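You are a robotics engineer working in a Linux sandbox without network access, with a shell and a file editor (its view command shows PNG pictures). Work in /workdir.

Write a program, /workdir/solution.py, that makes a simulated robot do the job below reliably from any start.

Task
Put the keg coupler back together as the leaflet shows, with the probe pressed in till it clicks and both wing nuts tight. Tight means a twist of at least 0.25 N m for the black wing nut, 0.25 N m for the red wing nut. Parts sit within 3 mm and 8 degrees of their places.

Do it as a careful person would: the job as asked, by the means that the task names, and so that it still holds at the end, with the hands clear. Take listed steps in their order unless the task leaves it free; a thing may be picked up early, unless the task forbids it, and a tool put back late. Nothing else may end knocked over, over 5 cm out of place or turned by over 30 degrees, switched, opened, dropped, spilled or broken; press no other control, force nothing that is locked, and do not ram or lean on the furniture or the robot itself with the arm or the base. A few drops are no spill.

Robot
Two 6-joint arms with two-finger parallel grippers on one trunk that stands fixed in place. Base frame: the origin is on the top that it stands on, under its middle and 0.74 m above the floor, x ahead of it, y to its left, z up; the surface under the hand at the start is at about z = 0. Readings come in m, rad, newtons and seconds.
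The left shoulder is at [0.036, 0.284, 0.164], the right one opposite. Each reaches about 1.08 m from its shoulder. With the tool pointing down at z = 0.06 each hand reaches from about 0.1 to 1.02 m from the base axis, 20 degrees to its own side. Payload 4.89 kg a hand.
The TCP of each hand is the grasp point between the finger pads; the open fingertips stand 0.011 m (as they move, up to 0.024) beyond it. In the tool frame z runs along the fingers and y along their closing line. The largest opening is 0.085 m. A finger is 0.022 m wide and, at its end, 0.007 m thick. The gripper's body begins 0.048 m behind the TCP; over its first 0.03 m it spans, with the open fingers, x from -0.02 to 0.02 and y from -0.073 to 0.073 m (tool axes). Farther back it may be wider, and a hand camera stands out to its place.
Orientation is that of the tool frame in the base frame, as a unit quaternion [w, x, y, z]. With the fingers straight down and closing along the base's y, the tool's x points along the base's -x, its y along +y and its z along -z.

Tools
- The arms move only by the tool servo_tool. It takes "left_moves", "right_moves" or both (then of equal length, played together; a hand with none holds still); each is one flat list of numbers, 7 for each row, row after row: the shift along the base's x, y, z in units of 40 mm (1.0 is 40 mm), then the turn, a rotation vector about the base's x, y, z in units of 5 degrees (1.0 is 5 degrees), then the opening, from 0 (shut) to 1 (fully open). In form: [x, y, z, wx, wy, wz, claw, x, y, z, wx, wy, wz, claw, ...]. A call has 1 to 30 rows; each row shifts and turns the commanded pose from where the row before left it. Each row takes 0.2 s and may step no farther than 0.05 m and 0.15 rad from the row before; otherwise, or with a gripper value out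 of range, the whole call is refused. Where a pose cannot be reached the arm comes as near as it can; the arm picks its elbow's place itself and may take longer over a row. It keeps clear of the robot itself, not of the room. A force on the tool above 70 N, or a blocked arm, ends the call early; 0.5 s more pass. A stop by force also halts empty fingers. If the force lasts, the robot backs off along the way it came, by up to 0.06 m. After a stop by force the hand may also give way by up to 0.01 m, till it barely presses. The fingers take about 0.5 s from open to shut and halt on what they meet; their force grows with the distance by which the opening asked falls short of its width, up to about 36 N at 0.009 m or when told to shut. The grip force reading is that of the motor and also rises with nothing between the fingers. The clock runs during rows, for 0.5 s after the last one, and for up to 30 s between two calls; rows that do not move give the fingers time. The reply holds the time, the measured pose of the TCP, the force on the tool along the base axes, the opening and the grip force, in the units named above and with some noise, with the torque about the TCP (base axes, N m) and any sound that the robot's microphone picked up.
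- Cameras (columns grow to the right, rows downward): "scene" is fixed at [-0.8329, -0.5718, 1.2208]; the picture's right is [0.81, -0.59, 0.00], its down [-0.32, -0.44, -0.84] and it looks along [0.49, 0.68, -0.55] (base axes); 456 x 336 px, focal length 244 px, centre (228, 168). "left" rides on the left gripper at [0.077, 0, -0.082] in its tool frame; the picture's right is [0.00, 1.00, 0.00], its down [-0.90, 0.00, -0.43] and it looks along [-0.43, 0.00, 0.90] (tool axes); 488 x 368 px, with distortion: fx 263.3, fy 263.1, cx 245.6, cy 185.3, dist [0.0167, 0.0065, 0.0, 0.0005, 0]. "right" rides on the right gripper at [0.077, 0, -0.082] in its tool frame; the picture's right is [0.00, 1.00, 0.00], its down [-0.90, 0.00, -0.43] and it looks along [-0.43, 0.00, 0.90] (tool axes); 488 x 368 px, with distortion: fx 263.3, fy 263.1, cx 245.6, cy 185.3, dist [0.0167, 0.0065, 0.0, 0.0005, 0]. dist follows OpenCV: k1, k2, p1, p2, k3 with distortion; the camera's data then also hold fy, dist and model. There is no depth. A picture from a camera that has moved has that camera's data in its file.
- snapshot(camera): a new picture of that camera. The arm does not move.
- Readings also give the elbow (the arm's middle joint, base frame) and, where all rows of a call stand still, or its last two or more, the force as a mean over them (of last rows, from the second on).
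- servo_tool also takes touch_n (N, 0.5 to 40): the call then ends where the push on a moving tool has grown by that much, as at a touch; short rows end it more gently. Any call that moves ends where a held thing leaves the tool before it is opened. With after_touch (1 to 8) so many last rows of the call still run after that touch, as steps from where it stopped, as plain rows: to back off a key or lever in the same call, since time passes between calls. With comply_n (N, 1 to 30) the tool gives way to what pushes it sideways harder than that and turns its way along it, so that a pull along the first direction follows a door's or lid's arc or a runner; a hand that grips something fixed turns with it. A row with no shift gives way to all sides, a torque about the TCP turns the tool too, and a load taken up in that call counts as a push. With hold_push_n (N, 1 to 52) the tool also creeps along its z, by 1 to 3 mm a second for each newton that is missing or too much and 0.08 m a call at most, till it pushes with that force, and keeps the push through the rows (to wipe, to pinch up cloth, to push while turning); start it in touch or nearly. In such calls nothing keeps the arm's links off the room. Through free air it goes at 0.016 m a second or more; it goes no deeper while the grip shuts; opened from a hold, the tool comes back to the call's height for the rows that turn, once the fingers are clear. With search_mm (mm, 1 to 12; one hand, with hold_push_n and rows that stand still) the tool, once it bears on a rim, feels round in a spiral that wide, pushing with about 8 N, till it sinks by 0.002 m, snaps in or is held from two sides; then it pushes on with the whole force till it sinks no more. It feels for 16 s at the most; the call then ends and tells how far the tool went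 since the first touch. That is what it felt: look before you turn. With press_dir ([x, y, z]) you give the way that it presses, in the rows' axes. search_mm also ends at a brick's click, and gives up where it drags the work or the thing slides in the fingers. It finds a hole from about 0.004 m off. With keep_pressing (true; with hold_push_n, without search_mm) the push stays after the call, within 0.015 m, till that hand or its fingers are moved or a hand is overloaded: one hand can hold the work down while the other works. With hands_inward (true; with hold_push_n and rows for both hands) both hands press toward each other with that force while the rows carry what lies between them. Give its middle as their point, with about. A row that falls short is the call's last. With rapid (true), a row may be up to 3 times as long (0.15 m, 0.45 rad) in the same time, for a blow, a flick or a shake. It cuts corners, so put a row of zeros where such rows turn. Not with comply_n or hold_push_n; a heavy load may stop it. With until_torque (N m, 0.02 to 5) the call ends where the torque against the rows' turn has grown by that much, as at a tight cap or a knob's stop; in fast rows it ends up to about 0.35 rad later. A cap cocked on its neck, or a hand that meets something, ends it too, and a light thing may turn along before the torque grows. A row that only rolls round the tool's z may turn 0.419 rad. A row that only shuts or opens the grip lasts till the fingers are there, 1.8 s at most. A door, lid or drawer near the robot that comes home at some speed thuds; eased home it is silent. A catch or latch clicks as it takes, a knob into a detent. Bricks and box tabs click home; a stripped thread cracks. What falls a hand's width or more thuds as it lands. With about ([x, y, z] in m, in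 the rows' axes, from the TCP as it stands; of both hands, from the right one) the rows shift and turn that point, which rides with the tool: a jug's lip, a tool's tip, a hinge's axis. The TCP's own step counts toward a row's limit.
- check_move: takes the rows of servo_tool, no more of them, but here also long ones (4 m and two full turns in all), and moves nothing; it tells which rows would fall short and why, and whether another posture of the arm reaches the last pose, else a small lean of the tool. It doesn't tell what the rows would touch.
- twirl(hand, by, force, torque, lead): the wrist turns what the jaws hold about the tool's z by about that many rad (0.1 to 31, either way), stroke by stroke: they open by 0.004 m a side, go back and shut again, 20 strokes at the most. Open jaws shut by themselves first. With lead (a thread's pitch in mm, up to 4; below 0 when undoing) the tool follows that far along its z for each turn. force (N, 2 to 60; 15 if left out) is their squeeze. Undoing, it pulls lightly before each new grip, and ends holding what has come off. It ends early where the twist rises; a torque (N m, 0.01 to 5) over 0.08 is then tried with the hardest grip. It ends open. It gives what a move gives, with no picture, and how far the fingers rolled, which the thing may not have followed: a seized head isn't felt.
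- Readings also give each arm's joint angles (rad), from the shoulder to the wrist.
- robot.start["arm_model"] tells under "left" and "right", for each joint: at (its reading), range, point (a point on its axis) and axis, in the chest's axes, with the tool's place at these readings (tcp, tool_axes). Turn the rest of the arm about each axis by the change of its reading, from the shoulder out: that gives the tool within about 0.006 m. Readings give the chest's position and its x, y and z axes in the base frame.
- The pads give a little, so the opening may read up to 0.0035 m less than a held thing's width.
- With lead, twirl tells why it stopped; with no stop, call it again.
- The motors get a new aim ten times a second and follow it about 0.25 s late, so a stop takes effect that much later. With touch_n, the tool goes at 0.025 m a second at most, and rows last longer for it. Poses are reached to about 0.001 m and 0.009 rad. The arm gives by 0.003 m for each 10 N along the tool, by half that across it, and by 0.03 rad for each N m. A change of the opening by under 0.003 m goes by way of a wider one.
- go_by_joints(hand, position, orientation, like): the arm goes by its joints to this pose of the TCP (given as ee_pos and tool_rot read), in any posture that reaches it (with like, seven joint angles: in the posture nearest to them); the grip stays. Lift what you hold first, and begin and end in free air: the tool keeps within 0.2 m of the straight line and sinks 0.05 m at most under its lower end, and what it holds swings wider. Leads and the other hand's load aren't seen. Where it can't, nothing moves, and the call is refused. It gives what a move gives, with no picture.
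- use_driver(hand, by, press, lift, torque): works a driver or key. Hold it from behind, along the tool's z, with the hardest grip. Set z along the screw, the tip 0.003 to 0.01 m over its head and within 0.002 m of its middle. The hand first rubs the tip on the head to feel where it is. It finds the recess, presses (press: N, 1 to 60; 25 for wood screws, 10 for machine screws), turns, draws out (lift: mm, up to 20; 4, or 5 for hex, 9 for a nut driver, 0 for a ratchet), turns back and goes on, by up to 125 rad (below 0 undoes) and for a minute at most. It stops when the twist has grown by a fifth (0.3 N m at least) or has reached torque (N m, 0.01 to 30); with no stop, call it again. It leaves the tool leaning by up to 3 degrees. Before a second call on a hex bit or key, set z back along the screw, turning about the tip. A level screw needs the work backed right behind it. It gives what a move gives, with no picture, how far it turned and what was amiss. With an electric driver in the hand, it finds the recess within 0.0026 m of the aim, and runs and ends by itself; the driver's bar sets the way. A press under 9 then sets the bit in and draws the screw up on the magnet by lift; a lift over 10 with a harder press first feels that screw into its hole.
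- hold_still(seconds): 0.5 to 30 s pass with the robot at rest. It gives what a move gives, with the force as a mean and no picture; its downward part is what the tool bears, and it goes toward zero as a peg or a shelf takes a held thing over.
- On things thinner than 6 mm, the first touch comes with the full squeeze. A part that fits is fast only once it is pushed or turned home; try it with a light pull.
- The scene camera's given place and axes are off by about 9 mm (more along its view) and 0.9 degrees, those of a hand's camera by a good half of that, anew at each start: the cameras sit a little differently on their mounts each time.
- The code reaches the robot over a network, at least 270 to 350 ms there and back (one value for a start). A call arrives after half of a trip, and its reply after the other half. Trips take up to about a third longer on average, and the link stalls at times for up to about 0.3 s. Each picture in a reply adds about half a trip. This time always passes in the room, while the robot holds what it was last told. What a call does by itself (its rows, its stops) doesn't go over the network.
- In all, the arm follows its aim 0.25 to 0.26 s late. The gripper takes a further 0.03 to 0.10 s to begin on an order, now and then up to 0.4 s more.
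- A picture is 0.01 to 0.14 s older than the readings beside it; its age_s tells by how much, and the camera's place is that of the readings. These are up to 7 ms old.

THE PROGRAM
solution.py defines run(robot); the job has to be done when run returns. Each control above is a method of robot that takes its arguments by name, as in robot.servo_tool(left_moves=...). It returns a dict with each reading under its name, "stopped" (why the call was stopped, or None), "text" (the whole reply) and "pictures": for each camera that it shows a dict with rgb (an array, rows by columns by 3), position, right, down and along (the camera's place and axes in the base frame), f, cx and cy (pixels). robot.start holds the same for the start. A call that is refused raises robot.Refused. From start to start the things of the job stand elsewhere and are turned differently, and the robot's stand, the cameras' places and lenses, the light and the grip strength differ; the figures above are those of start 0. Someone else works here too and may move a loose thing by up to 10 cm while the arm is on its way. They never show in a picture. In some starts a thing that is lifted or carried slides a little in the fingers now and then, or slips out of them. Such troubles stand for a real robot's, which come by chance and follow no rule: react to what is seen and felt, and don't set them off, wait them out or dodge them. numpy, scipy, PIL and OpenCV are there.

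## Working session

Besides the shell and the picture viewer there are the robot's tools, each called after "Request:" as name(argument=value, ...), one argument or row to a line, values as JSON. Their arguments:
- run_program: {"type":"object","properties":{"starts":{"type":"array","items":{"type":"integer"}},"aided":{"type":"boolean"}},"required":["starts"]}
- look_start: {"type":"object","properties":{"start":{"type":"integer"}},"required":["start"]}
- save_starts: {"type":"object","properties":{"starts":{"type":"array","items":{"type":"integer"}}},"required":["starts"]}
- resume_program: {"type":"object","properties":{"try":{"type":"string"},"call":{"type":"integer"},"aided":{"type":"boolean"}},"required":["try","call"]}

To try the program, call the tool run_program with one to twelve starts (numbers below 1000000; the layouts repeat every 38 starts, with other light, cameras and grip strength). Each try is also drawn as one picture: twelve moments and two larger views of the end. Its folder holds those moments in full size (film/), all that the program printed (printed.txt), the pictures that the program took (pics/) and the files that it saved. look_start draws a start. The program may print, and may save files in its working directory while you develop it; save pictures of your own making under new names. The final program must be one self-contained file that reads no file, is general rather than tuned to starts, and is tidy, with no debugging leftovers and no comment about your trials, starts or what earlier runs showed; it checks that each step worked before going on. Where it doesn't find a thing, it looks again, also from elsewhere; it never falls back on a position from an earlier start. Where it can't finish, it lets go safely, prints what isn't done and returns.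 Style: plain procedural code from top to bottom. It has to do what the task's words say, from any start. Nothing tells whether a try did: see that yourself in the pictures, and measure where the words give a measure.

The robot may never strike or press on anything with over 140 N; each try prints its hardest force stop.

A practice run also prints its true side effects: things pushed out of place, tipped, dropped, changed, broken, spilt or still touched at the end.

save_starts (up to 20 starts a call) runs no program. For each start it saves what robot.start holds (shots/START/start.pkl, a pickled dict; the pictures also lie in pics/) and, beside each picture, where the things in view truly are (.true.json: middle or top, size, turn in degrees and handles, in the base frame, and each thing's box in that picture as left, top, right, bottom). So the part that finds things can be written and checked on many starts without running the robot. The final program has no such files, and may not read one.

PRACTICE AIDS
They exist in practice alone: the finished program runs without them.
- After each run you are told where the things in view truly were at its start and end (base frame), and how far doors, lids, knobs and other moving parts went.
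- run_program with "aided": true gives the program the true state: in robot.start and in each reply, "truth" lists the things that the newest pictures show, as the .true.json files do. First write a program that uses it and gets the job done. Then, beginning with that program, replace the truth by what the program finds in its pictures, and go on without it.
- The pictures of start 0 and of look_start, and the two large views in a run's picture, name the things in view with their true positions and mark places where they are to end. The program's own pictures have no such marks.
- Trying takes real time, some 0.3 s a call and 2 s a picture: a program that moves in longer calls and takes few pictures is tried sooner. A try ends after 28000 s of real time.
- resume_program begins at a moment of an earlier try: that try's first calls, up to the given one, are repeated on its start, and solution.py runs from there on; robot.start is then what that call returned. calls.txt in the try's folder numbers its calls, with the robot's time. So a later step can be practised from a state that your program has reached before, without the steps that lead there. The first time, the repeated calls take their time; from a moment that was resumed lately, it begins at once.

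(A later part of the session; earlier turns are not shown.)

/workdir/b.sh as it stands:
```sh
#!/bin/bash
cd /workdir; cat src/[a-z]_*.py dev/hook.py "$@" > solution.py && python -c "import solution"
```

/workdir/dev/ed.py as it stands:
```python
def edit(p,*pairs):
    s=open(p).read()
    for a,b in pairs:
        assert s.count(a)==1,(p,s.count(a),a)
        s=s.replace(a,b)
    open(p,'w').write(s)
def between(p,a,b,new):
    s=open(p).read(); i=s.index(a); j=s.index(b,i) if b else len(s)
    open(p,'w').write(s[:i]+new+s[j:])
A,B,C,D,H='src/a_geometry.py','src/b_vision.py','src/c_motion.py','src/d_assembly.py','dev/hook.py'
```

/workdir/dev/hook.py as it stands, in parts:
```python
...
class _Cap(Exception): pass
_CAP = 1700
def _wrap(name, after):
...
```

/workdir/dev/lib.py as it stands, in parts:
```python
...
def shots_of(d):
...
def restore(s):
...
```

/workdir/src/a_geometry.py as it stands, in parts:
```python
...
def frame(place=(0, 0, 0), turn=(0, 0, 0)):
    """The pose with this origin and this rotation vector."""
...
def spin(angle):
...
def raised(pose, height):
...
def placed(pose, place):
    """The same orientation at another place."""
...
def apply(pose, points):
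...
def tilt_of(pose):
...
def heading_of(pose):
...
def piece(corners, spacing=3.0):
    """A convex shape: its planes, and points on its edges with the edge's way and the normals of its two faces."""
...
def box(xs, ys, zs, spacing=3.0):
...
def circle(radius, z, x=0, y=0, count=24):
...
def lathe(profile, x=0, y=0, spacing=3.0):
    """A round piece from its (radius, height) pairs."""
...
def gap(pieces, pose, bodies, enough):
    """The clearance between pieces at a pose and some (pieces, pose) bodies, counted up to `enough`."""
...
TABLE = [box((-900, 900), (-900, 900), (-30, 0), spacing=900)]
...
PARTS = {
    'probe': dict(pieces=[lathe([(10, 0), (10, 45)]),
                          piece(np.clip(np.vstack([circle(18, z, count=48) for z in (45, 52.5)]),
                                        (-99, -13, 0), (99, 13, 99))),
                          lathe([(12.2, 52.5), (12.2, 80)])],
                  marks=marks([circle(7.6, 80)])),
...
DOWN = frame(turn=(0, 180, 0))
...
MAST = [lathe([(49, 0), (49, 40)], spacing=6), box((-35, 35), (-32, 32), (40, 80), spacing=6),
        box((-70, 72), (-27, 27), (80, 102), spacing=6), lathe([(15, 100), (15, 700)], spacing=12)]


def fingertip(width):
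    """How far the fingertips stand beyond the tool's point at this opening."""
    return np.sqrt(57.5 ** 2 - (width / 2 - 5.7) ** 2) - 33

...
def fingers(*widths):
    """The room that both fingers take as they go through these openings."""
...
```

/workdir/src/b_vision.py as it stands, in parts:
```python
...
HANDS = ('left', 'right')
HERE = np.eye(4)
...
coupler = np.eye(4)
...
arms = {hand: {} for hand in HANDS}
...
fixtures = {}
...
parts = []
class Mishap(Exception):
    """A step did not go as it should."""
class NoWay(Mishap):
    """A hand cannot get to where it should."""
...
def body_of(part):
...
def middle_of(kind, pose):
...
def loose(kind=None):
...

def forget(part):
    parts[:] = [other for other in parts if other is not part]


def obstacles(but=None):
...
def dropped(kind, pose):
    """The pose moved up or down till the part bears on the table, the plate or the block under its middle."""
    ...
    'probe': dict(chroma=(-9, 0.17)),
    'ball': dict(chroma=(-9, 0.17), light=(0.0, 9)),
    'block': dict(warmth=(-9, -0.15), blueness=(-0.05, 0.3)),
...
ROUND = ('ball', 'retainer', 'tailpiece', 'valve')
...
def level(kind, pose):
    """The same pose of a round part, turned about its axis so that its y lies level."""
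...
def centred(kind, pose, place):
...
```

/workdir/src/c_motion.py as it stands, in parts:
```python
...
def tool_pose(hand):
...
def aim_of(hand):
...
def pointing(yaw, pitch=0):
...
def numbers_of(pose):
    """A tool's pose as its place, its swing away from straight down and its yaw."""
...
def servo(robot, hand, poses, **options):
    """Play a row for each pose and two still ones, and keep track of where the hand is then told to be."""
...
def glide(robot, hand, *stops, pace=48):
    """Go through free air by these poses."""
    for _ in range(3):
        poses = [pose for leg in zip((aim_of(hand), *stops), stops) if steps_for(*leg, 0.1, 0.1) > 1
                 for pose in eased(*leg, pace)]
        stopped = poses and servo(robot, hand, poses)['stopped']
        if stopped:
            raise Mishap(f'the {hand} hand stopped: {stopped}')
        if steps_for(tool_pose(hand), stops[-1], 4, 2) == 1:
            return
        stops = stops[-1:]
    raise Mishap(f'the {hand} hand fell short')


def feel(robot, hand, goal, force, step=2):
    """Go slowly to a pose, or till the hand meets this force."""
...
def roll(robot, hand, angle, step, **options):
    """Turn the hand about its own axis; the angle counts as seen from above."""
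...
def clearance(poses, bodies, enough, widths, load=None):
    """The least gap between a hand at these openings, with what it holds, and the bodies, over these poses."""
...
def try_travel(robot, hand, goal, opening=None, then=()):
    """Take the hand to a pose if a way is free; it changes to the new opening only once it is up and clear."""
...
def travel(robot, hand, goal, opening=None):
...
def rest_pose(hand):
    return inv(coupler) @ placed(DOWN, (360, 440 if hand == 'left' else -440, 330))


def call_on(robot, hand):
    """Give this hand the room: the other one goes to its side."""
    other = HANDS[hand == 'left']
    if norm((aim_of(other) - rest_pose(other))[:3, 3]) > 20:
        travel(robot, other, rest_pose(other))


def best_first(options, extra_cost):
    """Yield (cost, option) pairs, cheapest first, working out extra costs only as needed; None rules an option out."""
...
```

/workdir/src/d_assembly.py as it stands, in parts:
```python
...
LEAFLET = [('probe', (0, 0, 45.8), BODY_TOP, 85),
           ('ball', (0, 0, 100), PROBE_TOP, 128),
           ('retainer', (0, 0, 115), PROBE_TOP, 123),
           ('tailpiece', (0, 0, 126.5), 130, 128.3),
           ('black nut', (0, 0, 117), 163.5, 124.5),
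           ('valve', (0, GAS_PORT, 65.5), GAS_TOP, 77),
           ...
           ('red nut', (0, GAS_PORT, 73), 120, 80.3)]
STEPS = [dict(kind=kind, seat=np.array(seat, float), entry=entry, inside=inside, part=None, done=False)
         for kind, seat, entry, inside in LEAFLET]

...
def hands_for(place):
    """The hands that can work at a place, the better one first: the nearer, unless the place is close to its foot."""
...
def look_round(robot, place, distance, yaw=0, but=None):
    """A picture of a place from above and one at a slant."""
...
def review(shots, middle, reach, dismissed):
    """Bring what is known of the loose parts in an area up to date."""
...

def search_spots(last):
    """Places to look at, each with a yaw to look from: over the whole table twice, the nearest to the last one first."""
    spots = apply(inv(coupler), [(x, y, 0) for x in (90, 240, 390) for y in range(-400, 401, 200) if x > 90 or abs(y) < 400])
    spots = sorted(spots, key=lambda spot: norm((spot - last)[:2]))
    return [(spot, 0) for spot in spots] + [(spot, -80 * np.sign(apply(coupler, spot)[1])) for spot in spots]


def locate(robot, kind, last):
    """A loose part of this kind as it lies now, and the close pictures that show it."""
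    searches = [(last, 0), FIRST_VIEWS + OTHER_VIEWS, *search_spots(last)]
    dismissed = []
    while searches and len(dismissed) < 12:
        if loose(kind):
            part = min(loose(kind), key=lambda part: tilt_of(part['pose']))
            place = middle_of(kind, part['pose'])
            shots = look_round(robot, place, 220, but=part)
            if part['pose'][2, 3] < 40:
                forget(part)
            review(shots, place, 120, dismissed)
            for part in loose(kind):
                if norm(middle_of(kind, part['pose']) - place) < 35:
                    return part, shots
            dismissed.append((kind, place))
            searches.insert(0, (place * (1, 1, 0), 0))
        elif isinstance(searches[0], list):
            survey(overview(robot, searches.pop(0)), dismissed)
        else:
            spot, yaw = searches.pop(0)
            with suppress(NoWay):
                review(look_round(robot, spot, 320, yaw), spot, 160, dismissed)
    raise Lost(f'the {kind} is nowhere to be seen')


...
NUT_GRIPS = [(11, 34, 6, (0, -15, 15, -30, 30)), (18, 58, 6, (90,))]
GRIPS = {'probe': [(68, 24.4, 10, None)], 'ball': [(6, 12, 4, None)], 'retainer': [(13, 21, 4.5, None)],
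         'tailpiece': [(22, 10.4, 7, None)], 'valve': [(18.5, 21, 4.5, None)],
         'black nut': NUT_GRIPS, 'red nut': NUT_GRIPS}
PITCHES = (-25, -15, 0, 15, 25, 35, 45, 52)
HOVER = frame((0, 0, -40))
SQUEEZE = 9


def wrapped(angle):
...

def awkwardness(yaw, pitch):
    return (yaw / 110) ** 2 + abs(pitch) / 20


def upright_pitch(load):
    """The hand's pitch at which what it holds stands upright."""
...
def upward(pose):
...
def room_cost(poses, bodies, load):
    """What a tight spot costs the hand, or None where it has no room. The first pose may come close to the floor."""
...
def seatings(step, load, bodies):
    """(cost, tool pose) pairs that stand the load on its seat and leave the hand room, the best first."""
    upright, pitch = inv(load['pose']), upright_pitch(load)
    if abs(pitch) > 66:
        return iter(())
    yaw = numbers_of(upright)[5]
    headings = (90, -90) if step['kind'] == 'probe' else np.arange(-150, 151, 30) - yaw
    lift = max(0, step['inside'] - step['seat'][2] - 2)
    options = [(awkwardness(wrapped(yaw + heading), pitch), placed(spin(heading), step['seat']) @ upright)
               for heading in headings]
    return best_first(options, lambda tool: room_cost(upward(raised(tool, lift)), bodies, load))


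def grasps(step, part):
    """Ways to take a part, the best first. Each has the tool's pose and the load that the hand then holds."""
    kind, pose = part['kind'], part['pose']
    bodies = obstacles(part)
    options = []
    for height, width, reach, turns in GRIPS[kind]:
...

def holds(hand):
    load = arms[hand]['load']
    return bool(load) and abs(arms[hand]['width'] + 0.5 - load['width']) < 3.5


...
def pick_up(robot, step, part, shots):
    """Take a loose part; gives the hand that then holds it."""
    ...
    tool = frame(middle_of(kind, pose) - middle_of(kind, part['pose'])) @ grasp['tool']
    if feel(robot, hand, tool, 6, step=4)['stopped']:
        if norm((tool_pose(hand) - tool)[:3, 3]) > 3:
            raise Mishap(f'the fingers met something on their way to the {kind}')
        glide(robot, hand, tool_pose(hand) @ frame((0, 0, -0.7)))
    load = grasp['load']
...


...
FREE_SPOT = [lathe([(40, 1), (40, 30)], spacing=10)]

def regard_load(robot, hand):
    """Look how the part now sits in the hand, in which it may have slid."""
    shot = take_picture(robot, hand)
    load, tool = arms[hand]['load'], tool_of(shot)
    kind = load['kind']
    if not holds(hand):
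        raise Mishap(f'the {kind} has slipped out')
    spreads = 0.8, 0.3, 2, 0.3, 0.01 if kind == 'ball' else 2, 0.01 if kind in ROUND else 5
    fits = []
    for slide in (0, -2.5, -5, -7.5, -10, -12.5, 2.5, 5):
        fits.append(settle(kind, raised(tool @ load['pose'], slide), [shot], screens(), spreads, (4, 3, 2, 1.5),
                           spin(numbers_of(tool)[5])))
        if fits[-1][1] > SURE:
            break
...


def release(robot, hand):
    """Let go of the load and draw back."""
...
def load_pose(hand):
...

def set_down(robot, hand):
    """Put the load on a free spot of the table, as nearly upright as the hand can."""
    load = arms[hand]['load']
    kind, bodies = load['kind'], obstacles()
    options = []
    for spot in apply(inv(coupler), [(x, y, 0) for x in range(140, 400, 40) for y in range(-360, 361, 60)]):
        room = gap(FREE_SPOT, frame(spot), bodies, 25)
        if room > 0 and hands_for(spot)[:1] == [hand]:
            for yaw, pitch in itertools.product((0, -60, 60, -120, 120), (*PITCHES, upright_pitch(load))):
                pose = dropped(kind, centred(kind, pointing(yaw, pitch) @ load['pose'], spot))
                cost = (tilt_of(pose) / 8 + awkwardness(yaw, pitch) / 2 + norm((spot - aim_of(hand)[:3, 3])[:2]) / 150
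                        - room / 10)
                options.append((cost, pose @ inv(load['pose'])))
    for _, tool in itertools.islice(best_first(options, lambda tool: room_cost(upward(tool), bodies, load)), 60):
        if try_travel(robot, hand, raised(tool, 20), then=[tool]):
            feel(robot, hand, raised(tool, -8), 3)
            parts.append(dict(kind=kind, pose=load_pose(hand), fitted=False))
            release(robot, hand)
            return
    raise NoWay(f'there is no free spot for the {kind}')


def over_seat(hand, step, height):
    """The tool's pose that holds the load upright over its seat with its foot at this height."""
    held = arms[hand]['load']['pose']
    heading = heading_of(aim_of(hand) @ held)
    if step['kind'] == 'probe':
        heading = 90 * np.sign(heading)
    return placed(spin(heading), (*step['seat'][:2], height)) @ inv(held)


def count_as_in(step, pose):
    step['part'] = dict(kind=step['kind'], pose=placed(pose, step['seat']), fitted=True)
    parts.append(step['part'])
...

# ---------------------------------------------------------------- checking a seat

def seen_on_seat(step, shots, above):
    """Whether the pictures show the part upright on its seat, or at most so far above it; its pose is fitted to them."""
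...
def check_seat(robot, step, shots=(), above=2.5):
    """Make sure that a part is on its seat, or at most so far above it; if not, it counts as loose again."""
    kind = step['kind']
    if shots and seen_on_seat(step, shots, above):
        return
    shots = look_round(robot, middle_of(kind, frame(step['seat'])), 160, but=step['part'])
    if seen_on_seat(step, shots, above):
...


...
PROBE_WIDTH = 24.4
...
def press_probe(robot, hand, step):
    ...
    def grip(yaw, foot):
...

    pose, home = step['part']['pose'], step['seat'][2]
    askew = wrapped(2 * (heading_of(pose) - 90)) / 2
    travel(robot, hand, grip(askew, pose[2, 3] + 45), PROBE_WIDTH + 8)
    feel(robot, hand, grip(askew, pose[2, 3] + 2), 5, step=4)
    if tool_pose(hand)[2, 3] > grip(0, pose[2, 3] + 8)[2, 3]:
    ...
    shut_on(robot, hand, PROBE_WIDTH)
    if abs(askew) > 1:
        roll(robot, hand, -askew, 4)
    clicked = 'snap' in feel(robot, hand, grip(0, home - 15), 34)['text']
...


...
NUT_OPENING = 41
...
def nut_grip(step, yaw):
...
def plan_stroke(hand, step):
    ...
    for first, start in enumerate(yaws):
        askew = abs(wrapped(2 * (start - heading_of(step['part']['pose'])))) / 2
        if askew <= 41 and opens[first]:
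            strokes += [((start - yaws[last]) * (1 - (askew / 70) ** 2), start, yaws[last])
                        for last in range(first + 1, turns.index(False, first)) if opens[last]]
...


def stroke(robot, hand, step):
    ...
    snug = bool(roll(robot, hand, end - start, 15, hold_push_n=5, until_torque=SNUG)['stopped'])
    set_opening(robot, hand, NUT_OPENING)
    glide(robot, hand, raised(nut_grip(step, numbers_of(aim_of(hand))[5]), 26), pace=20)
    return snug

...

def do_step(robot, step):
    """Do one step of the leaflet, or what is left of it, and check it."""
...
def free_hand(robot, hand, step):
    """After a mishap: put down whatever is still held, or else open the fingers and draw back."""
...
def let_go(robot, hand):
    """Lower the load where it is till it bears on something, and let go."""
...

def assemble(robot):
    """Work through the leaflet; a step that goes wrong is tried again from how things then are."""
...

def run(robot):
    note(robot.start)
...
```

```bash
cd /workdir && cat > /tmp/e1.py <<'E'
exec(open('dev/ed.py').read())
edit(A,("""        box((-70, 72), (-27, 27), (80, 102), spacing=6), lathe([(15, 100), (15, 700)], spacing=12)]
""","""        box((-70, 72), (-27, 27), (80, 102), spacing=6), lathe([(15, 100), (15, 700)], spacing=12)]
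# The foot, shoulder and upper arm of the right arm at rest, from its foot.
SHOULDER = [lathe([(76, 0), (62, 60), (62, 240)], spacing=10),
            piece([(x, y, z + 163) for x, z, _ in circle(64, 0, count=12) for y in (0, 205)], spacing=10),
            piece(np.vstack([circle(56, 163, y=138, count=12), circle(56, 640, x=-80, y=138, count=12)]), spacing=15)]
"""))
edit(B,("'ball': dict(chroma=(-9, 0.17), light=(0.0, 9)),","'ball': dict(chroma=(-9, 0.2), light=(-0.45, 9)),"))
edit(C,("""(360, 440 if hand == 'left' else -440, 330))""","""(400, 290 if hand == 'left' else -290, 370))"""),
("""        travel(robot, other, rest_pose(other))
""","""        travel(robot, other, rest_pose(other))
    fixtures['other arm'] = SHOULDER, inv(coupler) @ frame(arms[other]['foot']) @ np.diag((1, 1 if hand == 'left' else -1, 1, 1))
"""),
("""    if norm((aim_of(other)""","""    fixtures.pop('other arm', None)
    if norm((aim_of(other)"""))
edit(D,
("""            shots = look_round(robot, place, 220, but=part)
            if part['pose'][2, 3] < 40:
                forget(part)
            review(shots, place, 120, dismissed)
            for part in loose(kind):
                if norm(middle_of(kind, part['pose']) - place) < 35:
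                    return part, shots
""","""            for distance, yaw in ((220, 0), (180, side_yaw(place))):
                shots = look_round(robot, place, distance, yaw, but=part)
                if not perched(part):
                    forget(part)
                review(shots, place, 120, dismissed)
                for found in loose(kind):
                    if norm(middle_of(kind, found['pose']) - place) < 35:
                        return found, shots
"""),
("[(spot, -80 * np.sign(apply(coupler, spot)[1])) for spot in spots]","[(spot, side_yaw(spot)) for spot in spots]"),
("def search_spots(last):",'''def side_yaw(place):
    """A yaw at which the camera sees a place from the side that faces the middle of the table."""
    return -80 * np.sign(apply(coupler, place)[1])


def search_spots(last):'''),
)
edit(A,("def forget(part):",'''def perched(part):
    """Whether a part is up on the coupler."""
    return part['pose'][2, 3] > 50


def forget(part):'''))
between(D,"GRIPS = {","HOVER =","""GRIPS = {'probe': [(68, 24.4, 10, None)], 'ball': [(6, 12, 4, None)], 'retainer': [(13, 21, 4.5, None)],
         'tailpiece': [(22, 10.4, 7, None)], 'valve': [(18.5, 21, 4.5, None)],
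         'black nut': NUT_GRIPS, 'red nut': NUT_GRIPS}
# Grips that serve only to turn a part over.
STEM_GRIPS = {'probe': [(30, 20, 7, None)], 'retainer': [(3.5, 13.4, 4, None)], 'valve': [(11, 9.8, 2.5, None)]}
PITCHES = (-36, -28, -15, 0, 15, 25, 35, 45, 52)
""")
between(D,"def grasps(step, part):","def holds(hand):",'''def standing(load, spot, yaw, pitch):
    """The tool's pose, turned like this, at which its load bears on the table at a spot."""
    pose = centred(load['kind'], pointing(yaw, pitch) @ load['pose'], spot)
    return dropped(load['kind'], pose) @ inv(load['pose'])


def pitches_for(load):
    """The pitches at which the hand may put its load down, the one that leaves it most upright first."""
    return sorted({*PITCHES, float(np.clip(upright_pitch(load), PITCHES[0], PITCHES[-1]))},
                  key=lambda pitch: abs(pitch - upright_pitch(load)))


def regrasp_cost(lean):
    """What it costs to put a part down, leaning by this much, and take it again."""
    return 6 + abs(lean) / 4


def grasps(step, part):
    """Ways to take a part, the best first. Each has the tool's pose and the load that the hand then holds."""
    kind, pose = part['kind'], part['pose']
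    bodies = obstacles(part)
    options = []
    for height, width, reach, turns in GRIPS[kind] + (STEM_GRIPS.get(kind, []) if tilt_of(pose) > 120 else []):
        if 8 < tilt_of(pose) < 172:
            base, turns = np.degrees(np.arctan2(pose[1, 2], pose[0, 2])), (0,)
        else:
            base = heading_of(pose) if turns else 0
        for turn, half, pitch in itertools.product(turns or range(0, 180, 15), (0, 180), PITCHES):
            yaw = wrapped(base + turn + half)
            tool = placed(pointing(yaw, pitch), apply(pose, (0, 0, height)))
            held = inv(tool) @ (centred(kind, tool @ DOWN, tool[:3, 3]) if kind == 'ball' else pose)
            lean = upright_pitch(dict(pose=held))
            least = abs(lean) / 20 if abs(lean) <= STEEPEST else regrasp_cost(lean - np.clip(lean, PITCHES[0], PITCHES[-1]))
            for side, depth, margin in itertools.product((0, -3.5, 3.5, -7, 7), {reach, 2.5, 8}, (6, 3.5)):
                shift = np.array((side, 0, depth - fingertip(width)))
                cost = (awkwardness(yaw, pitch) + least + abs(side) / 5 + abs(depth - reach) / 2 + (6 - margin) / 3
                        + (abs(turn) / 30 if turns else 0))
                load = dict(kind=kind, pose=placed(held, held[:3, 3] - shift), height=height, width=width,
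                            opening=width + 2 * margin)
                options.append((cost, dict(tool=placed(tool, apply(tool, shift)), load=load, turn=(yaw, pitch), least=least)))

    def extra_cost(grasp):
        tool, load = grasp['tool'], grasp['load']
        astray = [tool @ frame((x, 0, 1.2)) for x in (-1.2, 1.2)]
        if clearance(astray, [body_of(part)], 0.2, (load['width'] + 1.5, load['opening'])) < 0.2:
            return None
        back = [tool, *between(tool, tool @ HOVER, [0.5]), *upward(tool @ HOVER)]
        here = room_cost(back, bodies, load)
        if here is None or any(gap(PARTS[kind]['pieces'], pose @ load['pose'], bodies, 0) < -1.5 for pose in back[1:]):
            return None
        there, _ = next(seatings(step, load, bodies), (np.inf, None))
        for pitch in pitches_for(load):
            if room_cost([standing(load, (200, 0, 0), 0, pitch)], [(TABLE, HERE)], load) is not None:
                there = min(there, regrasp_cost(pitch - upright_pitch(load)))
                break
        return here + there - grasp['least'] if there < np.inf else None

    return (grasp for _, grasp in best_first(options, extra_cost))


def reach_for(robot, step, part):
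    """Bring a hand over a part, set to grasp it in a way that has not yet failed; gives the hand and the grasp."""
    for hand in hands_for(part['pose'][:3, 3]):
        call_on(robot, hand)
        refused = set()
        for grasp in grasps(step, part):
            if grasp['turn'] not in refused and (hand, grasp['turn']) not in step['failed']:
                if try_travel(robot, hand, grasp['tool'] @ HOVER, grasp['load']['opening'], then=[grasp['tool']]):
                    return hand, grasp
                refused.add(grasp['turn'])
                if len(refused) > 40:
                    break
    raise NoWay(f'no hand can get at the {part["kind"]}')


''')
edit(D,("HOVER = frame","STEEPEST = 66\nHOVER = frame"),("    if abs(pitch) > 66:","    if abs(pitch) > STEEPEST:"),
("part=None, done=False)\n         for kind","part=None, done=False, failed=[])\n         for kind"),
("""    if feel(robot, hand, tool, 6, step=4)['stopped']:
        if norm((tool_pose(hand) - tool)[:3, 3]) > 3:
            raise Mishap(f'the fingers met something on their way to the {kind}')
        glide""","""    touched = feel(robot, hand, tool, 6, step=4)['stopped']
    if norm((tool_pose(hand) - tool)[:3, 3]) > 3:
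        step['failed'].append((hand, grasp['turn']))
        raise Mishap(f'the fingers did not get down to the {kind}')
    if touched:
        glide"""))
between(D,"def set_down(robot, hand):","def over_seat",'''def set_down(robot, hand):
    """Put the load on a free spot of the table, as nearly upright as the hand can and with room to take it again."""
    load = arms[hand]['load']
    bodies = obstacles()
    options = []
    for spot in apply(inv(coupler), [(x, y, 0) for x in range(140, 430, 40) for y in range(-360, 361, 40)]):
        room = gap(FREE_SPOT, frame(spot), bodies, 40)
        if room > 0 and hands_for(spot)[:1] == [hand]:
            for yaw, pitch in itertools.product((0, -45, 45, -90, 90), pitches_for(load)):
                cost = (regrasp_cost(pitch - upright_pitch(load)) + awkwardness(yaw, pitch) / 2 - room / 12
                        + norm((spot - aim_of(hand)[:3, 3])[:2]) / 150)
                options.append((cost, (spot, yaw, pitch)))

    def extra_cost(option):
        spot, yaw, pitch = option
        tool = standing(load, *option)
        cost = room_cost(upward(tool), bodies, load)
        if cost is not None and tilt_of(tool @ load['pose']) > 10:
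            again = placed(pointing(yaw, -np.sign(pitch) * 36), spot + (0, 0, 45))
            cost += 8 * (clearance(upward(again), bodies, 10, (45,)) < 10)
        return cost

    for _, option in itertools.islice(best_first(options, extra_cost), 80):
        tool = standing(load, *option)
        if try_travel(robot, hand, raised(tool, 20), then=[tool]):
            feel(robot, hand, raised(tool, -8), 3, step=1.5)
            parts.append(dict(kind=load['kind'], pose=load_pose(hand), fitted=False))
            release(robot, hand)
            return
    raise NoWay(f'there is no free spot for the {load["kind"]}')


''')
between(D,"    for _ in range(3):\n        regard_load","\n\n# ---------------------------------------------------------------- checking a seat","""    regard_load(robot, hand)
    glide(robot, hand, over_seat(hand, step, step['entry'] + 6), pace=10)
    feel(robot, hand, over_seat(hand, step, step['seat'][2] - 3), 3, step=1.5)
    if holds(hand) and load_pose(hand)[2, 3] > step['inside']:
        servo(robot, hand, [aim_of(hand)], hold_push_n=6, search_mm=4, press_dir=[0, 0, -1])
    if not holds(hand):
        raise Mishap(f'the {kind} has slipped out')
    if load_pose(hand)[2, 3] > step['inside']:
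        glide(robot, hand, raised(aim_of(hand), high - load_pose(hand)[2, 3]), pace=10)
        raise Mishap(f'the {kind} does not go in')
    count_as_in(step, load_pose(hand))
    release(robot, hand)
""")
edit(D,("""    load = arms[hand]['load']
    kind, high =""","""    load = arms[hand]['load']
    kind, high ="""))
E
python /tmp/e1.py && ./b.sh && cat > dev/t33.py <<'E'
exec(open('dev/lib.py').read())
S=shots_of('runs/028_start6'); restore(S[26])
base=[p for p in parts if p['fitted']]
for kind,si,tilt in (('retainer',2,71),('tailpiece',3,101),('tailpiece',3,26),('valve',5,68),('retainer',2,180),('valve',5,180),('probe',0,90)):
  for head in (0,90,180):
    parts[:]=[dict(kind=s['kind'],pose=placed(spin(90 if s['kind']=='probe' else 0),s['seat']),fitted=True) for s in STEPS[:si]]
    pose=dropped(kind,centred(kind,spin(head)@frame(turn=(0,tilt,0))@spin(90 if kind=='probe' else 0),np.array((100,-160,0.))))
    part=dict(kind=kind,pose=pose,fitted=False); parts.append(part); t=time.time(); step=STEPS[si]
    g=next(grasps(step,part),None); t=time.time()-t
    if not g: print(kind,tilt,head,'NONE',t); continue
    c,tool=next(seatings(step,g['load'],obstacles(part)),(None,HERE)); L=g['load']
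    down=[round(p-upright_pitch(L)) for p in pitches_for(L) if room_cost([standing(L,(200,0,0),0,p)],[(TABLE,HERE)],L) is not None][:1]
    print(kind,tilt,head,'%.1fs'%t,np.round(g['turn']),L['opening'],(apply(L['pose'],(0,0,L['height']))-(0,0,fingertip(L['width']))).round(1),'lean %.0f'%upright_pitch(L),'seat',c and round(c,1),numbers_of(tool)[3:].round(),'down',down)
E
python dev/t33.py
```

```text
Traceback (most recent call last):
  File "/tmp/e1.py", line 42, in <module>
    edit(A,("def forget(part):",'''def perched(part):
    ~~~~^^^^^^^^^^^^^^^^^^^^^^^^^^^^^^^^^^^^^^^^^^^^^
  File "<string>", line 4, in edit
AssertionError: ('src/a_geometry.py', 0, 'def forget(part):')
python3.13: can't open file '/workdir/dev/t33.py': [Errno 2] No such file or directory
```

```bash
cd /workdir && python - <<'E'
s=open('/tmp/e1.py').read()
i=s.index('edit(A,("def forget(part):"')
open('/tmp/e2.py','w').write("exec(open('dev/ed.py').read())\n"+s[i:].replace('edit(A,("def forget','edit(B,("def forget'))
E
python /tmp/e2.py && ./b.sh; cat > dev/t33.py <<'E'
exec(open('dev/lib.py').read())
S=shots_of('runs/028_start6'); restore(S[26])
base=[p for p in parts if p['fitted']]
for kind,si,tilt in (('retainer',2,71),('tailpiece',3,101),('tailpiece',3,26),('valve',5,68),('retainer',2,180),('valve',5,180),('probe',0,90)):
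  for head in (0,90,180):
    parts[:]=[dict(kind=s['kind'],pose=placed(spin(90 if s['kind']=='probe' else 0),s['seat']),fitted=True) for s in STEPS[:si]]
    pose=dropped(kind,centred(kind,spin(head)@frame(turn=(0,tilt,0))@spin(90 if kind=='probe' else 0),np.array((100,-160,0.))))
    part=dict(kind=kind,pose=pose,fitted=False); parts.append(part); t=time.time(); step=STEPS[si]
    g=next(grasps(step,part),None); t=time.time()-t
    if not g: print(kind,tilt,head,'NONE',t); continue
    c,tool=next(seatings(step,g['load'],obstacles(part)),(None,HERE)); L=g['load']
    down=[round(p-upright_pitch(L)) for p in pitches_for(L) if room_cost([standing(L,(200,0,0),0,p)],[(TABLE,HERE)],L) is not None][:1]
    print(kind,tilt,head,'%.1fs'%t,np.round(g['turn']),L['opening'],(apply(L['pose'],(0,0,L['height']))-(0,0,fingertip(L['width']))).round(1),'lean %.0f'%upright_pitch(L),'seat',c and round(c,1),numbers_of(tool)[3:].round(),'down',down)
E
python dev/t33.py
```

```text
retainer 71 0 0.4s [-180.    0.] 33 [-0.   0.  -4.5] lean 71 seat None [  0. 180.   0.] down [-19]
retainer 71 90 0.5s [-90.   0.] 33 [ 0.  -0.  -4.5] lean 71 seat None [  0. 180.   0.] down [-19]
retainer 71 180 0.4s [  0. -15.] 33 [-7.   0.  -4.5] lean 56 seat 3.1 [ 48.  28. -60.] down [-4]
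tailpiece 101 0 0.3s [-180.    0.] 22.4 [ 0.   0.  -2.5] lean 101 seat None [  0. 180.   0.] down [-49]
tailpiece 101 90 0.2s [-90.   0.] 22.4 [-0.  -0.  -2.5] lean 101 seat None [  0. 180.   0.] down [-49]
tailpiece 101 180 0.1s [  0. -15.] 22.4 [ 0.   0.  -2.5] lean 86 seat None [  0. 180.   0.] down [-34]
tailpiece 26 0 0.0s [0. 0.] 22.4 [-0.  0. -7.] lean -26 seat 1.3 [  0. -26.   0.] down [0]
tailpiece 26 90 0.0s [-90.   0.] 22.4 [-0. -0. -7.] lean 26 seat 1.3 [ 0. 26. -0.] down [0]
tailpiece 26 180 0.0s [  0. -15.] 22.4 [-0.  0. -7.] lean 11 seat 0.5 [ 0. 11. -0.] down [0]
valve 68 0 0.2s [-180.    0.] 33 [-0.   0.  -4.5] lean 68 seat None [  0. 180.   0.] down [-16]
valve 68 90 0.3s [-90.   0.] 33 [-0.  -0.  -4.5] lean 68 seat None [  0. 180.   0.] down [-16]
valve 68 180 0.0s [  0. -28.] 33 [-0.   0.  -4.5] lean 40 seat 2.1 [ 0. 40. -0.] down [0]
retainer 180 0 3.0s [  0 -15] 25.4 [-0.   0.  -2.5] lean 165 seat None [  0. 180.   0.] down [-113]
retainer 180 90 3.4s [  0 -15] 25.4 [-0.   0.  -2.5] lean 165 seat None [  0. 180.   0.] down [-113]
retainer 180 180 3.3s [  0 -15] 25.4 [-0.   0.  -2.5] lean 165 seat None [  0. 180.   0.] down [-113]
valve 180 0 5.9s [0 0] 21.8 [ 0.   0.  -2.5] lean 180 seat None [  0. 180.   0.] down [-128]
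valve 180 90 7.9s [0 0] 21.8 [ 0.   0.  -2.5] lean 180 seat None [  0. 180.   0.] down [-128]
valve 180 180 4.7s [0 0] 21.8 [ 0.   0.  -2.5] lean 180 seat None [  0. 180.   0.] down [-128]
probe 90 0 0.3s [-180.   15.] 36.4 [ -3.5  -0.  -10. ] lean 105 seat None [  0. 180.   0.] down [-53]
probe 90 90 0.3s [-90.   0.] 36.4 [  0.   0. -10.] lean 90 seat None [  0. 180.   0.] down [-38]
probe 90 180 0.3s [  0. -28.] 36.4 [-0.  0. -8.] lean 62 seat None [  0. 180.   0.] down [-10]
```

```bash
cd /workdir && cat > dev/t34.py <<'E'
exec(open('dev/lib.py').read())
S=shots_of('runs/028_start6'); restore(S[26]); print(fixtures['leaflet'][1][:3,3])
kind,si,tilt,head='retainer',2,71,90
parts[:]=[]
pose=dropped(kind,centred(kind,spin(head)@frame(turn=(0,tilt,0)),np.array((100,-160,0.))))
part=dict(kind=kind,pose=pose,fitted=False); parts.append(part); print(apply(pose,(0,0,13)))
for pitch in (0,15,25,35,45):
  for side in (-3.5,0,3.5):
    tool=placed(pointing(90,pitch),apply(pose,(0,0,13))); tool=placed(tool,apply(tool,(side,0,2.5-fingertip(21))))
    load=dict(kind=kind,pose=inv(tool)@pose,width=21,opening=33,height=13)
    back = [tool, *between(tool, tool @ HOVER, [0.5]), *upward(tool @ HOVER)]
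    print(pitch,side,[ (n,round(clearance(back,[b],20,(21,33)),1)) for n,b in fixtures.items()], round(clearance([tool],[body_of(part)],5,(22.5,33)),2), room_cost(back,obstacles(part),load), [round(clearance([standing(load,(200,0,0),0,p)],[(TABLE,HERE)],20,(21,33)),1) for p in pitches_for(load)[:2]],pitches_for(load)[:2])
E
python dev/t34.py
```

```text
[151.79290824 103.89378135   0.        ]
[ 100.         -154.79964783   10.62173126]
0 -3.5 [('table', np.float64(8.1)), ('station', 20), ('leaflet', np.float64(17.3)), ('mast', 20)] 0.7 0.0 [np.float64(8.1), np.float64(8.4)] [-36, -28]
0 0 [('table', np.float64(8.1)), ('station', 20), ('leaflet', 20), ('mast', 20)] 0.7 0.0 [np.float64(6.0), np.float64(6.7)] [-36, -28]
0 3.5 [('table', np.float64(8.1)), ('station', 20), ('leaflet', 20), ('mast', 20)] 0.7 0.0 [np.float64(4.0), np.float64(5.1)] [-36, -28]
15 -3.5 [('table', np.float64(4.5)), ('station', 20), ('leaflet', np.float64(-5.2)), ('mast', 20)] 0.7 None [np.float64(8.1), np.float64(8.9)] [-36, -28]
15 0 [('table', np.float64(5.4)), ('station', 20), ('leaflet', np.float64(-3.6)), ('mast', 20)] 0.7 None [np.float64(6.0), np.float64(7.3)] [-36, -28]
15 3.5 [('table', np.float64(6.3)), ('station', 20), ('leaflet', np.float64(-0.4)), ('mast', 20)] 0.7 None [np.float64(4.0), np.float64(5.6)] [-36, -28]
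25 -3.5 [('table', np.float64(2.2)), ('station', 20), ('leaflet', np.float64(-11.3)), ('mast', 20)] 0.7 None [np.float64(7.5), np.float64(8.7)] [-36, -28]
25 0 [('table', np.float64(3.7)), ('station', 20), ('leaflet', np.float64(-11.0)), ('mast', 20)] 0.7 None [np.float64(5.5), np.float64(7.1)] [-36, -28]
25 3.5 [('table', np.float64(5.2)), ('station', 20), ('leaflet', np.float64(-10.8)), ('mast', 20)] 0.7 None [np.float64(3.4), np.float64(5.4)] [-36, -28]
35 -3.5 [('table', np.float64(0.3)), ('station', 20), ('leaflet', np.float64(-3.0)), ('mast', 20)] 0.7 None [np.float64(6.6), np.float64(8.1)] [-36, -28]
35 0 [('table', np.float64(2.3)), ('station', 20), ('leaflet', np.float64(-0.1)), ('mast', 20)] 0.7 None [np.float64(4.5), np.float64(6.4)] [-36, -28]
35 3.5 [('table', np.float64(4.3)), ('station', 20), ('leaflet', np.float64(-12.8)), ('mast', 20)] 0.7 None [np.float64(2.5), np.float64(4.8)] [-36, -28]
45 -3.5 [('table', np.float64(-1.4)), ('station', np.float64(13.7)), ('leaflet', np.float64(-8.2)), ('mast', 20)] 0.7 None [np.float64(7.5), np.float64(7.5)] [-26.0, -28]
45 0 [('table', np.float64(1.1)), ('station', np.float64(13.7)), ('leaflet', np.float64(-5.8)), ('mast', 20)] 0.7 None [np.float64(5.9), np.float64(5.9)] [-26.0, -28]
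45 3.5 [('table', np.float64(3.6)), ('station', np.float64(13.7)), ('leaflet', np.float64(-3.3)), ('mast', 20)] 0.7 None [np.float64(4.4), np.float64(4.2)] [-26.0, -28]
```

```bash
cd /workdir && cat > /tmp/e1.py <<'E'
exec(open('dev/ed.py').read())
edit(D,("'tailpiece': [(22, 10.4, 7, None)], 'valve': [(18.5, 21, 4.5, None)],","'tailpiece': [(22, 10.4, 7, None), (27, 10.4, 7, None)], 'valve': [(18.5, 21, 4.5, None)],"))
E
python /tmp/e1.py; cat > dev/t35.py <<'E'
exec(open('dev/lib.py').read())
S=shots_of(sys.argv[1]); restore(S[20]); print(fixtures['leaflet'][1][:3,3],coupler[:2,3])
class R:
    class Refused(Exception): pass
    def check_move(self,**k): return dict(text='every row is in reach')
def glide(robot,hand,*stops,pace=0): arms[hand]['aim']=arms[hand]['reading']=coupler@stops[-1]
def set_opening(robot,hand,o): arms[hand].update(opening=o,width=o)
def feel(robot,hand,goal,*a,**k): glide(robot,hand,raised(goal,8))
robot=R()
def falls(kind,t):
    if kind=='retainer': return 0 if t<27 else 71 if t<110 else 180
    if kind=='valve': return 0 if t<9 else 68 if t<110 else 180
    if kind=='tailpiece': return 0 if t<8 else 26 if t<38 else 101
    return 0 if t<9 else 90
for kind,si,tilt in (('retainer',2,71),('tailpiece',3,101),('tailpiece',6,101),('valve',5,68),('retainer',2,180),('valve',5,180),('probe',0,90)):
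  for head in (0,100,200):
    parts[:]=[dict(kind=s['kind'],pose=placed(spin(90 if s['kind']=='probe' else 0),s['seat']),fitted=True) for s in STEPS[:si]]
    pose=dropped(kind,centred(kind,spin(head)@frame(turn=(0,tilt,0))@spin(90 if kind=='probe' else 0),np.array((80,-160,0.))))
    part=dict(kind=kind,pose=pose,fitted=False); parts.append(part); t=time.time(); step=STEPS[si]; out=[]
    for h in HANDS: arms[h].update(load=None); glide(robot,h,rest_pose(h))
    try:
      for k in range(6):
        hand,g=reach_for(robot,step,part); L=g['load']; arms[hand].update(load=L,width=L['width']); forget(part)
        out.append('%s(%d,%d)'%(hand[0],*g['turn']))
        c,tool=next(seatings(step,L,obstacles()),(None,HERE))
        if c is not None: out.append('SEAT %d'%upright_pitch(L)); break
        set_down(robot,hand); part=parts[-1]; p=level(kind,part['pose']); out.append('down %s T%d'%(p[:2,3].round(),tilt_of(p)))
        hd=np.degrees(np.arctan2(p[1,2],p[0,2])); part['pose']=dropped(kind,centred(kind,spin(hd)@frame(turn=(0,falls(kind,tilt_of(p)),0))@spin(90 if kind=='probe' else 0),middle_of(kind,p)))
    except Mishap as e: out.append(str(e))
    print(kind,tilt,head,'%ds'%(time.time()-t),*out)
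E
python dev/t35.py runs/028_start6
```

```text
[151.79290824 103.89378135   0.        ] [265.16355658  40.21467622]
retainer 71 0 1s r(0,15) down [ 152. -200.] T20 r(0,0) SEAT 0
retainer 71 100 0s r(-80,-15) SEAT 56
retainer 71 200 0s r(19,-15) SEAT 55
tailpiece 101 0 0s r(-180,-15) down [ 125. -200.] T33 r(0,-15) SEAT 10
tailpiece 101 100 0s r(-80,-36) SEAT 64
tailpiece 101 200 0s r(19,-36) SEAT 65
tailpiece 101 0 0s r(-180,-15) down [ 125. -200.] T33 r(0,-15) SEAT 10
tailpiece 101 100 0s r(-80,-15) down [ 125. -200.] T33 r(0,-15) SEAT 10
tailpiece 101 200 0s r(19,-36) SEAT 65
valve 68 0 1s r(-180,-15) down [ 115. -160.] T0 r(0,0) SEAT 0
valve 68 100 0s r(100,25) SEAT -43
valve 68 200 0s r(19,-28) SEAT 40
retainer 180 0 25s r(0,-15) down [ 122. -200.] T113 r(0,-15) down [ 122. -200.] T113 r(0,-15) down [ 122. -200.] T113 r(0,-15) down [ 122. -200.] T113 r(0,-15) down [ 122. -200.] T113 r(0,-15) down [ 122. -200.] T113
retainer 180 100 23s r(0,-15) down [ 122. -200.] T113 r(0,-15) down [ 122. -200.] T113 r(0,-15) down [ 122. -200.] T113 r(0,-15) down [ 122. -200.] T113 r(0,-15) down [ 122. -200.] T113 r(0,-15) down [ 122. -200.] T113
retainer 180 200 23s r(0,-15) down [ 122. -200.] T113 r(0,-15) down [ 122. -200.] T113 r(0,-15) down [ 122. -200.] T113 r(0,-15) down [ 122. -200.] T113 r(0,-15) down [ 122. -200.] T113 r(0,-15) down [ 122. -200.] T113
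valve 180 0 32s r(0,0) down [ 123. -200.] T128 r(0,0) down [ 123. -200.] T128 r(0,0) down [ 123. -200.] T128 r(0,0) down [ 123. -200.] T128 r(0,0) down [ 123. -200.] T128 r(0,0) down [ 123. -200.] T128
valve 180 100 26s r(0,0) down [ 123. -200.] T128 r(0,0) down [ 123. -200.] T128 r(0,0) down [ 123. -200.] T128 r(0,0) down [ 123. -200.] T128 r(0,0) down [ 123. -200.] T128 r(0,0) down [ 123. -200.] T128
valve 180 200 27s r(0,0) down [ 123. -200.] T128 r(0,0) down [ 123. -200.] T128 r(0,0) down [ 123. -200.] T128 r(0,0) down [ 123. -200.] T128 r(0,0) down [ 123. -200.] T128 r(0,0) down [ 123. -200.] T128
probe 90 0 2s r(-180,0) down [ 139. -200.] T37 r(0,-28) down [  80. -205.] T9 r(-45,-15) down [  90. -200.] T22 r(0,-28) down [  82. -240.] T10 r(0,-15) down [  90. -240.] T22 r(0,-15) down [  90. -240.] T22
probe 90 100 3s r(-80,-15) down [  90. -200.] T22 r(0,-28) down [  80. -205.] T9 r(-45,-15) down [  90. -200.] T22 r(0,-28) down [  82. -240.] T10 r(0,-15) down [  90. -240.] T22 r(0,-15) down [  90. -240.] T22
probe 90 200 3s r(19,-28) down [  82. -200.] T10 r(0,-28) down [  80. -205.] T9 r(-45,-15) down [  90. -200.] T22 r(0,-28) down [  82. -240.] T10 r(0,-15) down [  90. -240.] T22 r(0,-15) down [  90. -240.] T22
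```

```bash
cd /workdir && cat > /tmp/e1.py <<'E'
exec(open('dev/ed.py').read())
between(D,"def standing(load","def grasps(",'''def standing(load, spot, yaw, pitch):
    """The tool's pose, turned like this, at which its load or else its fingers are down on the table at a spot."""
    pose = centred(load['kind'], pointing(yaw, pitch) @ load['pose'], spot)
    tool = dropped(load['kind'], pose) @ inv(load['pose'])
    lowest = min(apply(tool, shape['corners'])[:, 2].min() for shape in fingers(load['width'], load['opening']))
    return raised(tool, max(0, 1 - lowest))


def lean_cost(kind, lean):
    """What it costs to put a part down, leaning by this much, and to take it again."""
    return 6 + abs(lean) / 4 + 6 * (abs(lean) > STEADY[kind])


def landings(load):
    """(cost, pitch) pairs at which the hand can put its load down on the bare table, the best first."""
    kind, lean = load['kind'], upright_pitch(load)

    def extra_cost(pitch):
        tool = standing(load, (200, 0, 0), 0, pitch)
        fall = (tool @ load['pose'] - dropped(kind, tool @ load['pose']))[2, 3]
        return fall if clearance([tool], [(TABLE, HERE)], 0.9, (load['opening'],)) >= 0.9 and fall < 6 else None

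    pitches = np.clip(lean, -STEEPEST, STEEPEST) * np.linspace(1, 0, 11)
    return best_first([(lean_cost(kind, pitch - lean) + abs(pitch) / 40, pitch) for pitch in {*pitches}], extra_cost)


''')
edit(D,("least = abs(lean) / 20 if abs(lean) <= STEEPEST else regrasp_cost(lean - np.clip(lean, PITCHES[0], PITCHES[-1]))",
"least = abs(lean) / 20 if abs(lean) <= STEEPEST else lean_cost(kind, abs(lean) - STEEPEST)"),
("""        there, _ = next(seatings(step, load, bodies), (np.inf, None))
        for pitch in pitches_for(load):
            if room_cost([standing(load, (200, 0, 0), 0, pitch)], [(TABLE, HERE)], load) is not None:
                there = min(there, regrasp_cost(pitch - upright_pitch(load)))
                break
        return here + there - grasp['least'] if there < np.inf else None
""","""        there = min(next(ways, (99, None))[0] for ways in (seatings(step, load, bodies), landings(load)))
        return here + there - grasp['least']
"""),
("""    bodies = obstacles()
    options = []
    for spot in apply""","""    bodies = obstacles()
    pitches = list(landings(load))[:5]
    options = []
    for spot in apply"""),
("""            for yaw, pitch in itertools.product((0, -45, 45, -90, 90), pitches_for(load)):
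                cost = (regrasp_cost(pitch - upright_pitch(load)) + awkwardness(yaw, pitch) / 2 - room / 12
                        + norm((spot - aim_of(hand)[:3, 3])[:2]) / 150)
                options.append((cost, (spot, yaw, pitch)))
""","""            far = norm((spot - aim_of(hand)[:3, 3])[:2])
            options += [(cost + awkwardness(yaw, 0) / 2 + far / 150 - room / 12, (spot, yaw, pitch))
                        for cost, pitch in pitches for yaw in (0, -45, 45, -90, 90)]
"""),
("tilt_of(tool @ load['pose']) > 10:","tilt_of(tool @ load['pose']) > STEADY[load['kind']]:"),
("'valve': [(11, 9.8, 2.5, None)]}","'valve': [(6, 9.8, 4, None)]}"),
("STEEPEST = 66\n","""STEEPEST = 66
# The lean at which a part that is put down does not yet fall over.
STEADY = {'probe': 5, 'ball': 180, 'retainer': 20, 'tailpiece': 32, 'valve': 5, 'black nut': 25, 'red nut': 25}
"""))
E
python /tmp/e1.py;  python dev/t35.py runs/028_start6
```

```text
[151.79290824 103.89378135   0.        ] [265.16355658  40.21467622]
retainer 71 0 1s r(-180,0) down [  75. -161.] T4 r(0,0) SEAT 0
retainer 71 100 0s r(-80,-15) SEAT 56
retainer 71 200 0s r(19,-15) SEAT 55
tailpiece 101 0 0s r(-180,-15) down [ 119. -165.] T19 r(-45,-15) SEAT 10
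tailpiece 101 100 0s r(-80,-36) SEAT 64
tailpiece 101 200 0s r(19,-36) SEAT 65
tailpiece 101 0 0s r(-180,-15) down [ 119. -165.] T19 r(-45,-15) SEAT 10
tailpiece 101 100 0s r(-80,-15) down [  79. -165.] T19 r(-45,-15) SEAT 10
tailpiece 101 200 0s r(19,-36) SEAT 65
valve 68 0 1s r(-180,0) down [  75. -160.] T1 r(0,0) SEAT 0
valve 68 100 0s r(100,25) SEAT -43
valve 68 200 0s r(19,-28) SEAT 40
retainer 180 0 19s r(0,-15) down [ 122. -200.] T99 r(0,-15) SEAT 55
retainer 180 100 17s r(0,-15) down [ 122. -200.] T99 r(0,-15) SEAT 55
retainer 180 200 13s r(0,-15) down [ 122. -200.] T99 r(0,-15) SEAT 55
valve 180 0 17s r(0,-28) down [ 125. -200.] T86 r(0,-28) SEAT 40
valve 180 100 18s r(0,-28) down [ 125. -200.] T86 r(0,-28) SEAT 40
valve 180 200 18s r(0,-28) down [ 125. -200.] T86 r(0,-28) SEAT 40
probe 90 0 0s r(0,0) down [  75. -144.] T24 r(-89,52) SEAT -37
probe 90 100 0s r(-80,-15) down [ 121. -200.] T8 r(0,0) SEAT 0
probe 90 200 0s r(19,-28) down [  75. -160.] T0 r(15,0) SEAT 0
```

```bash
cd /workdir && cat > /tmp/e1.py <<'E'
exec(open('dev/ed.py').read())
edit(D,("""    kind = step['kind']
    if shots and seen_on_seat(step, shots, above):
        return
""","""    kind, expected = step['kind'], heading_of(step['part']['pose'])
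    if shots and seen_on_seat(step, shots, above):
        if kind in ROUND or abs(askew(heading_of(step['part']['pose']) - expected)) < 15:
            return
"""),
("def awkwardness(",'''def askew(angle):
    """The least turn that makes up for this one in a thing that looks the same after half a turn."""
    return (angle + 90) % 180 - 90


def awkwardness('''),
("""    askew = wrapped(2 * (heading_of(pose) - 90)) / 2
    travel(robot, hand, grip(askew, pose[2, 3] + 45), PROBE_WIDTH + 8)
    feel(robot, hand, grip(askew, pose[2, 3] + 2), 5, step=4)""","""    yaw = askew(heading_of(pose) - 90)
    travel(robot, hand, grip(yaw, pose[2, 3] + 45), PROBE_WIDTH + 8)
    feel(robot, hand, grip(yaw, pose[2, 3] + 2), 5, step=4)"""),
("""    if abs(askew) > 1:
        roll(robot, hand, -askew, 4)""","""    if abs(yaw) > 1:
        roll(robot, hand, -yaw, 4)"""),
("""        askew = abs(wrapped(2 * (start - heading_of(step['part']['pose'])))) / 2
        if askew <= 41 and opens[first]:
            strokes += [((start - yaws[last]) * (1 - (askew / 70) ** 2), start, yaws[last])""",
"""        off = askew(start - heading_of(step['part']['pose']))
        if abs(off) <= 41 and opens[first]:
            strokes += [((start - yaws[last]) * (1 - (off / 70) ** 2), start, yaws[last])"""),
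("""    set_opening(robot, hand, NUT_OPENING)
    glide(robot, hand, raised(nut_grip(step, numbers_of(aim_of(hand))[5]), 26), pace=20)
""","""    end = numbers_of(aim_of(hand))[5]
    step['part']['pose'] = step['part']['pose'] @ spin(end - start)
    set_opening(robot, hand, NUT_OPENING)
    glide(robot, hand, raised(nut_grip(step, end), 26), pace=20)
"""),
("""def do_step(robot, step):""",'''def clear_coupler(robot, step):
    """Take any other loose part off the coupler."""
    for part in loose():
        if perched(part) and part['kind'] != step['kind']:
            shots = look_round(robot, middle_of(part['kind'], part['pose']), 200, but=part)
            set_down(robot, pick_up(robot, next(other for other in STEPS if other['kind'] == part['kind']), part, shots))


def do_step(robot, step):'''),
("""    kind = step['kind']
    if kind == 'ball' and 'empty' not in step:""","""    kind = step['kind']
    clear_coupler(robot, step)
    if kind == 'ball' and 'empty' not in step:"""),
)
between(D,"def assemble(robot):","def run(robot):",'''def doubt_below(step):
    """After a mishap at an empty seat, have the loose-fitting part under that seat checked again."""
    below = STEPS[STEPS.index(step) - 1]
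    if not step['part'] and below['kind'] in ROUND and not any(map(perched, loose())):
        below['done'] = False


def assemble(robot):
    """Work through the leaflet; a step that goes wrong is tried again from how things then are."""
    patience = 24
    while patience > 0 and (left := [step for step in STEPS if not step['done']]):
        try:
            do_step(robot, left[0])
        except Mishap as mishap:
            print(mishap)
            patience -= 10 if isinstance(mishap, Lost) else 1
            for hand in HANDS:
                with suppress(Mishap):
                    free_hand(robot, hand, left[0])
                with suppress(Mishap):
                    if arms[hand]['load']:
                        let_go(robot, hand)
            doubt_below(left[0])


''')
edit(D,("STEPS = [dict(kind=kind, seat=np.array(seat, float), entry=entry, inside=inside, part=None, done=False, failed=[])\n         for kind, seat, entry, inside in LEAFLET]",
"STEPS = [dict(number=number, kind=kind, seat=np.array(seat, float), entry=entry, inside=inside, part=None, done=False, failed=[])\n         for number, (kind, seat, entry, inside) in enumerate(LEAFLET)]"),
("STEPS[STEPS.index(step) - 1]","STEPS[step['number'] - 1]"))
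edit(H,("_CAP = 1700","_CAP = 2300"))
E
python /tmp/e1.py; ./b.sh
```

```text
(no output)
```

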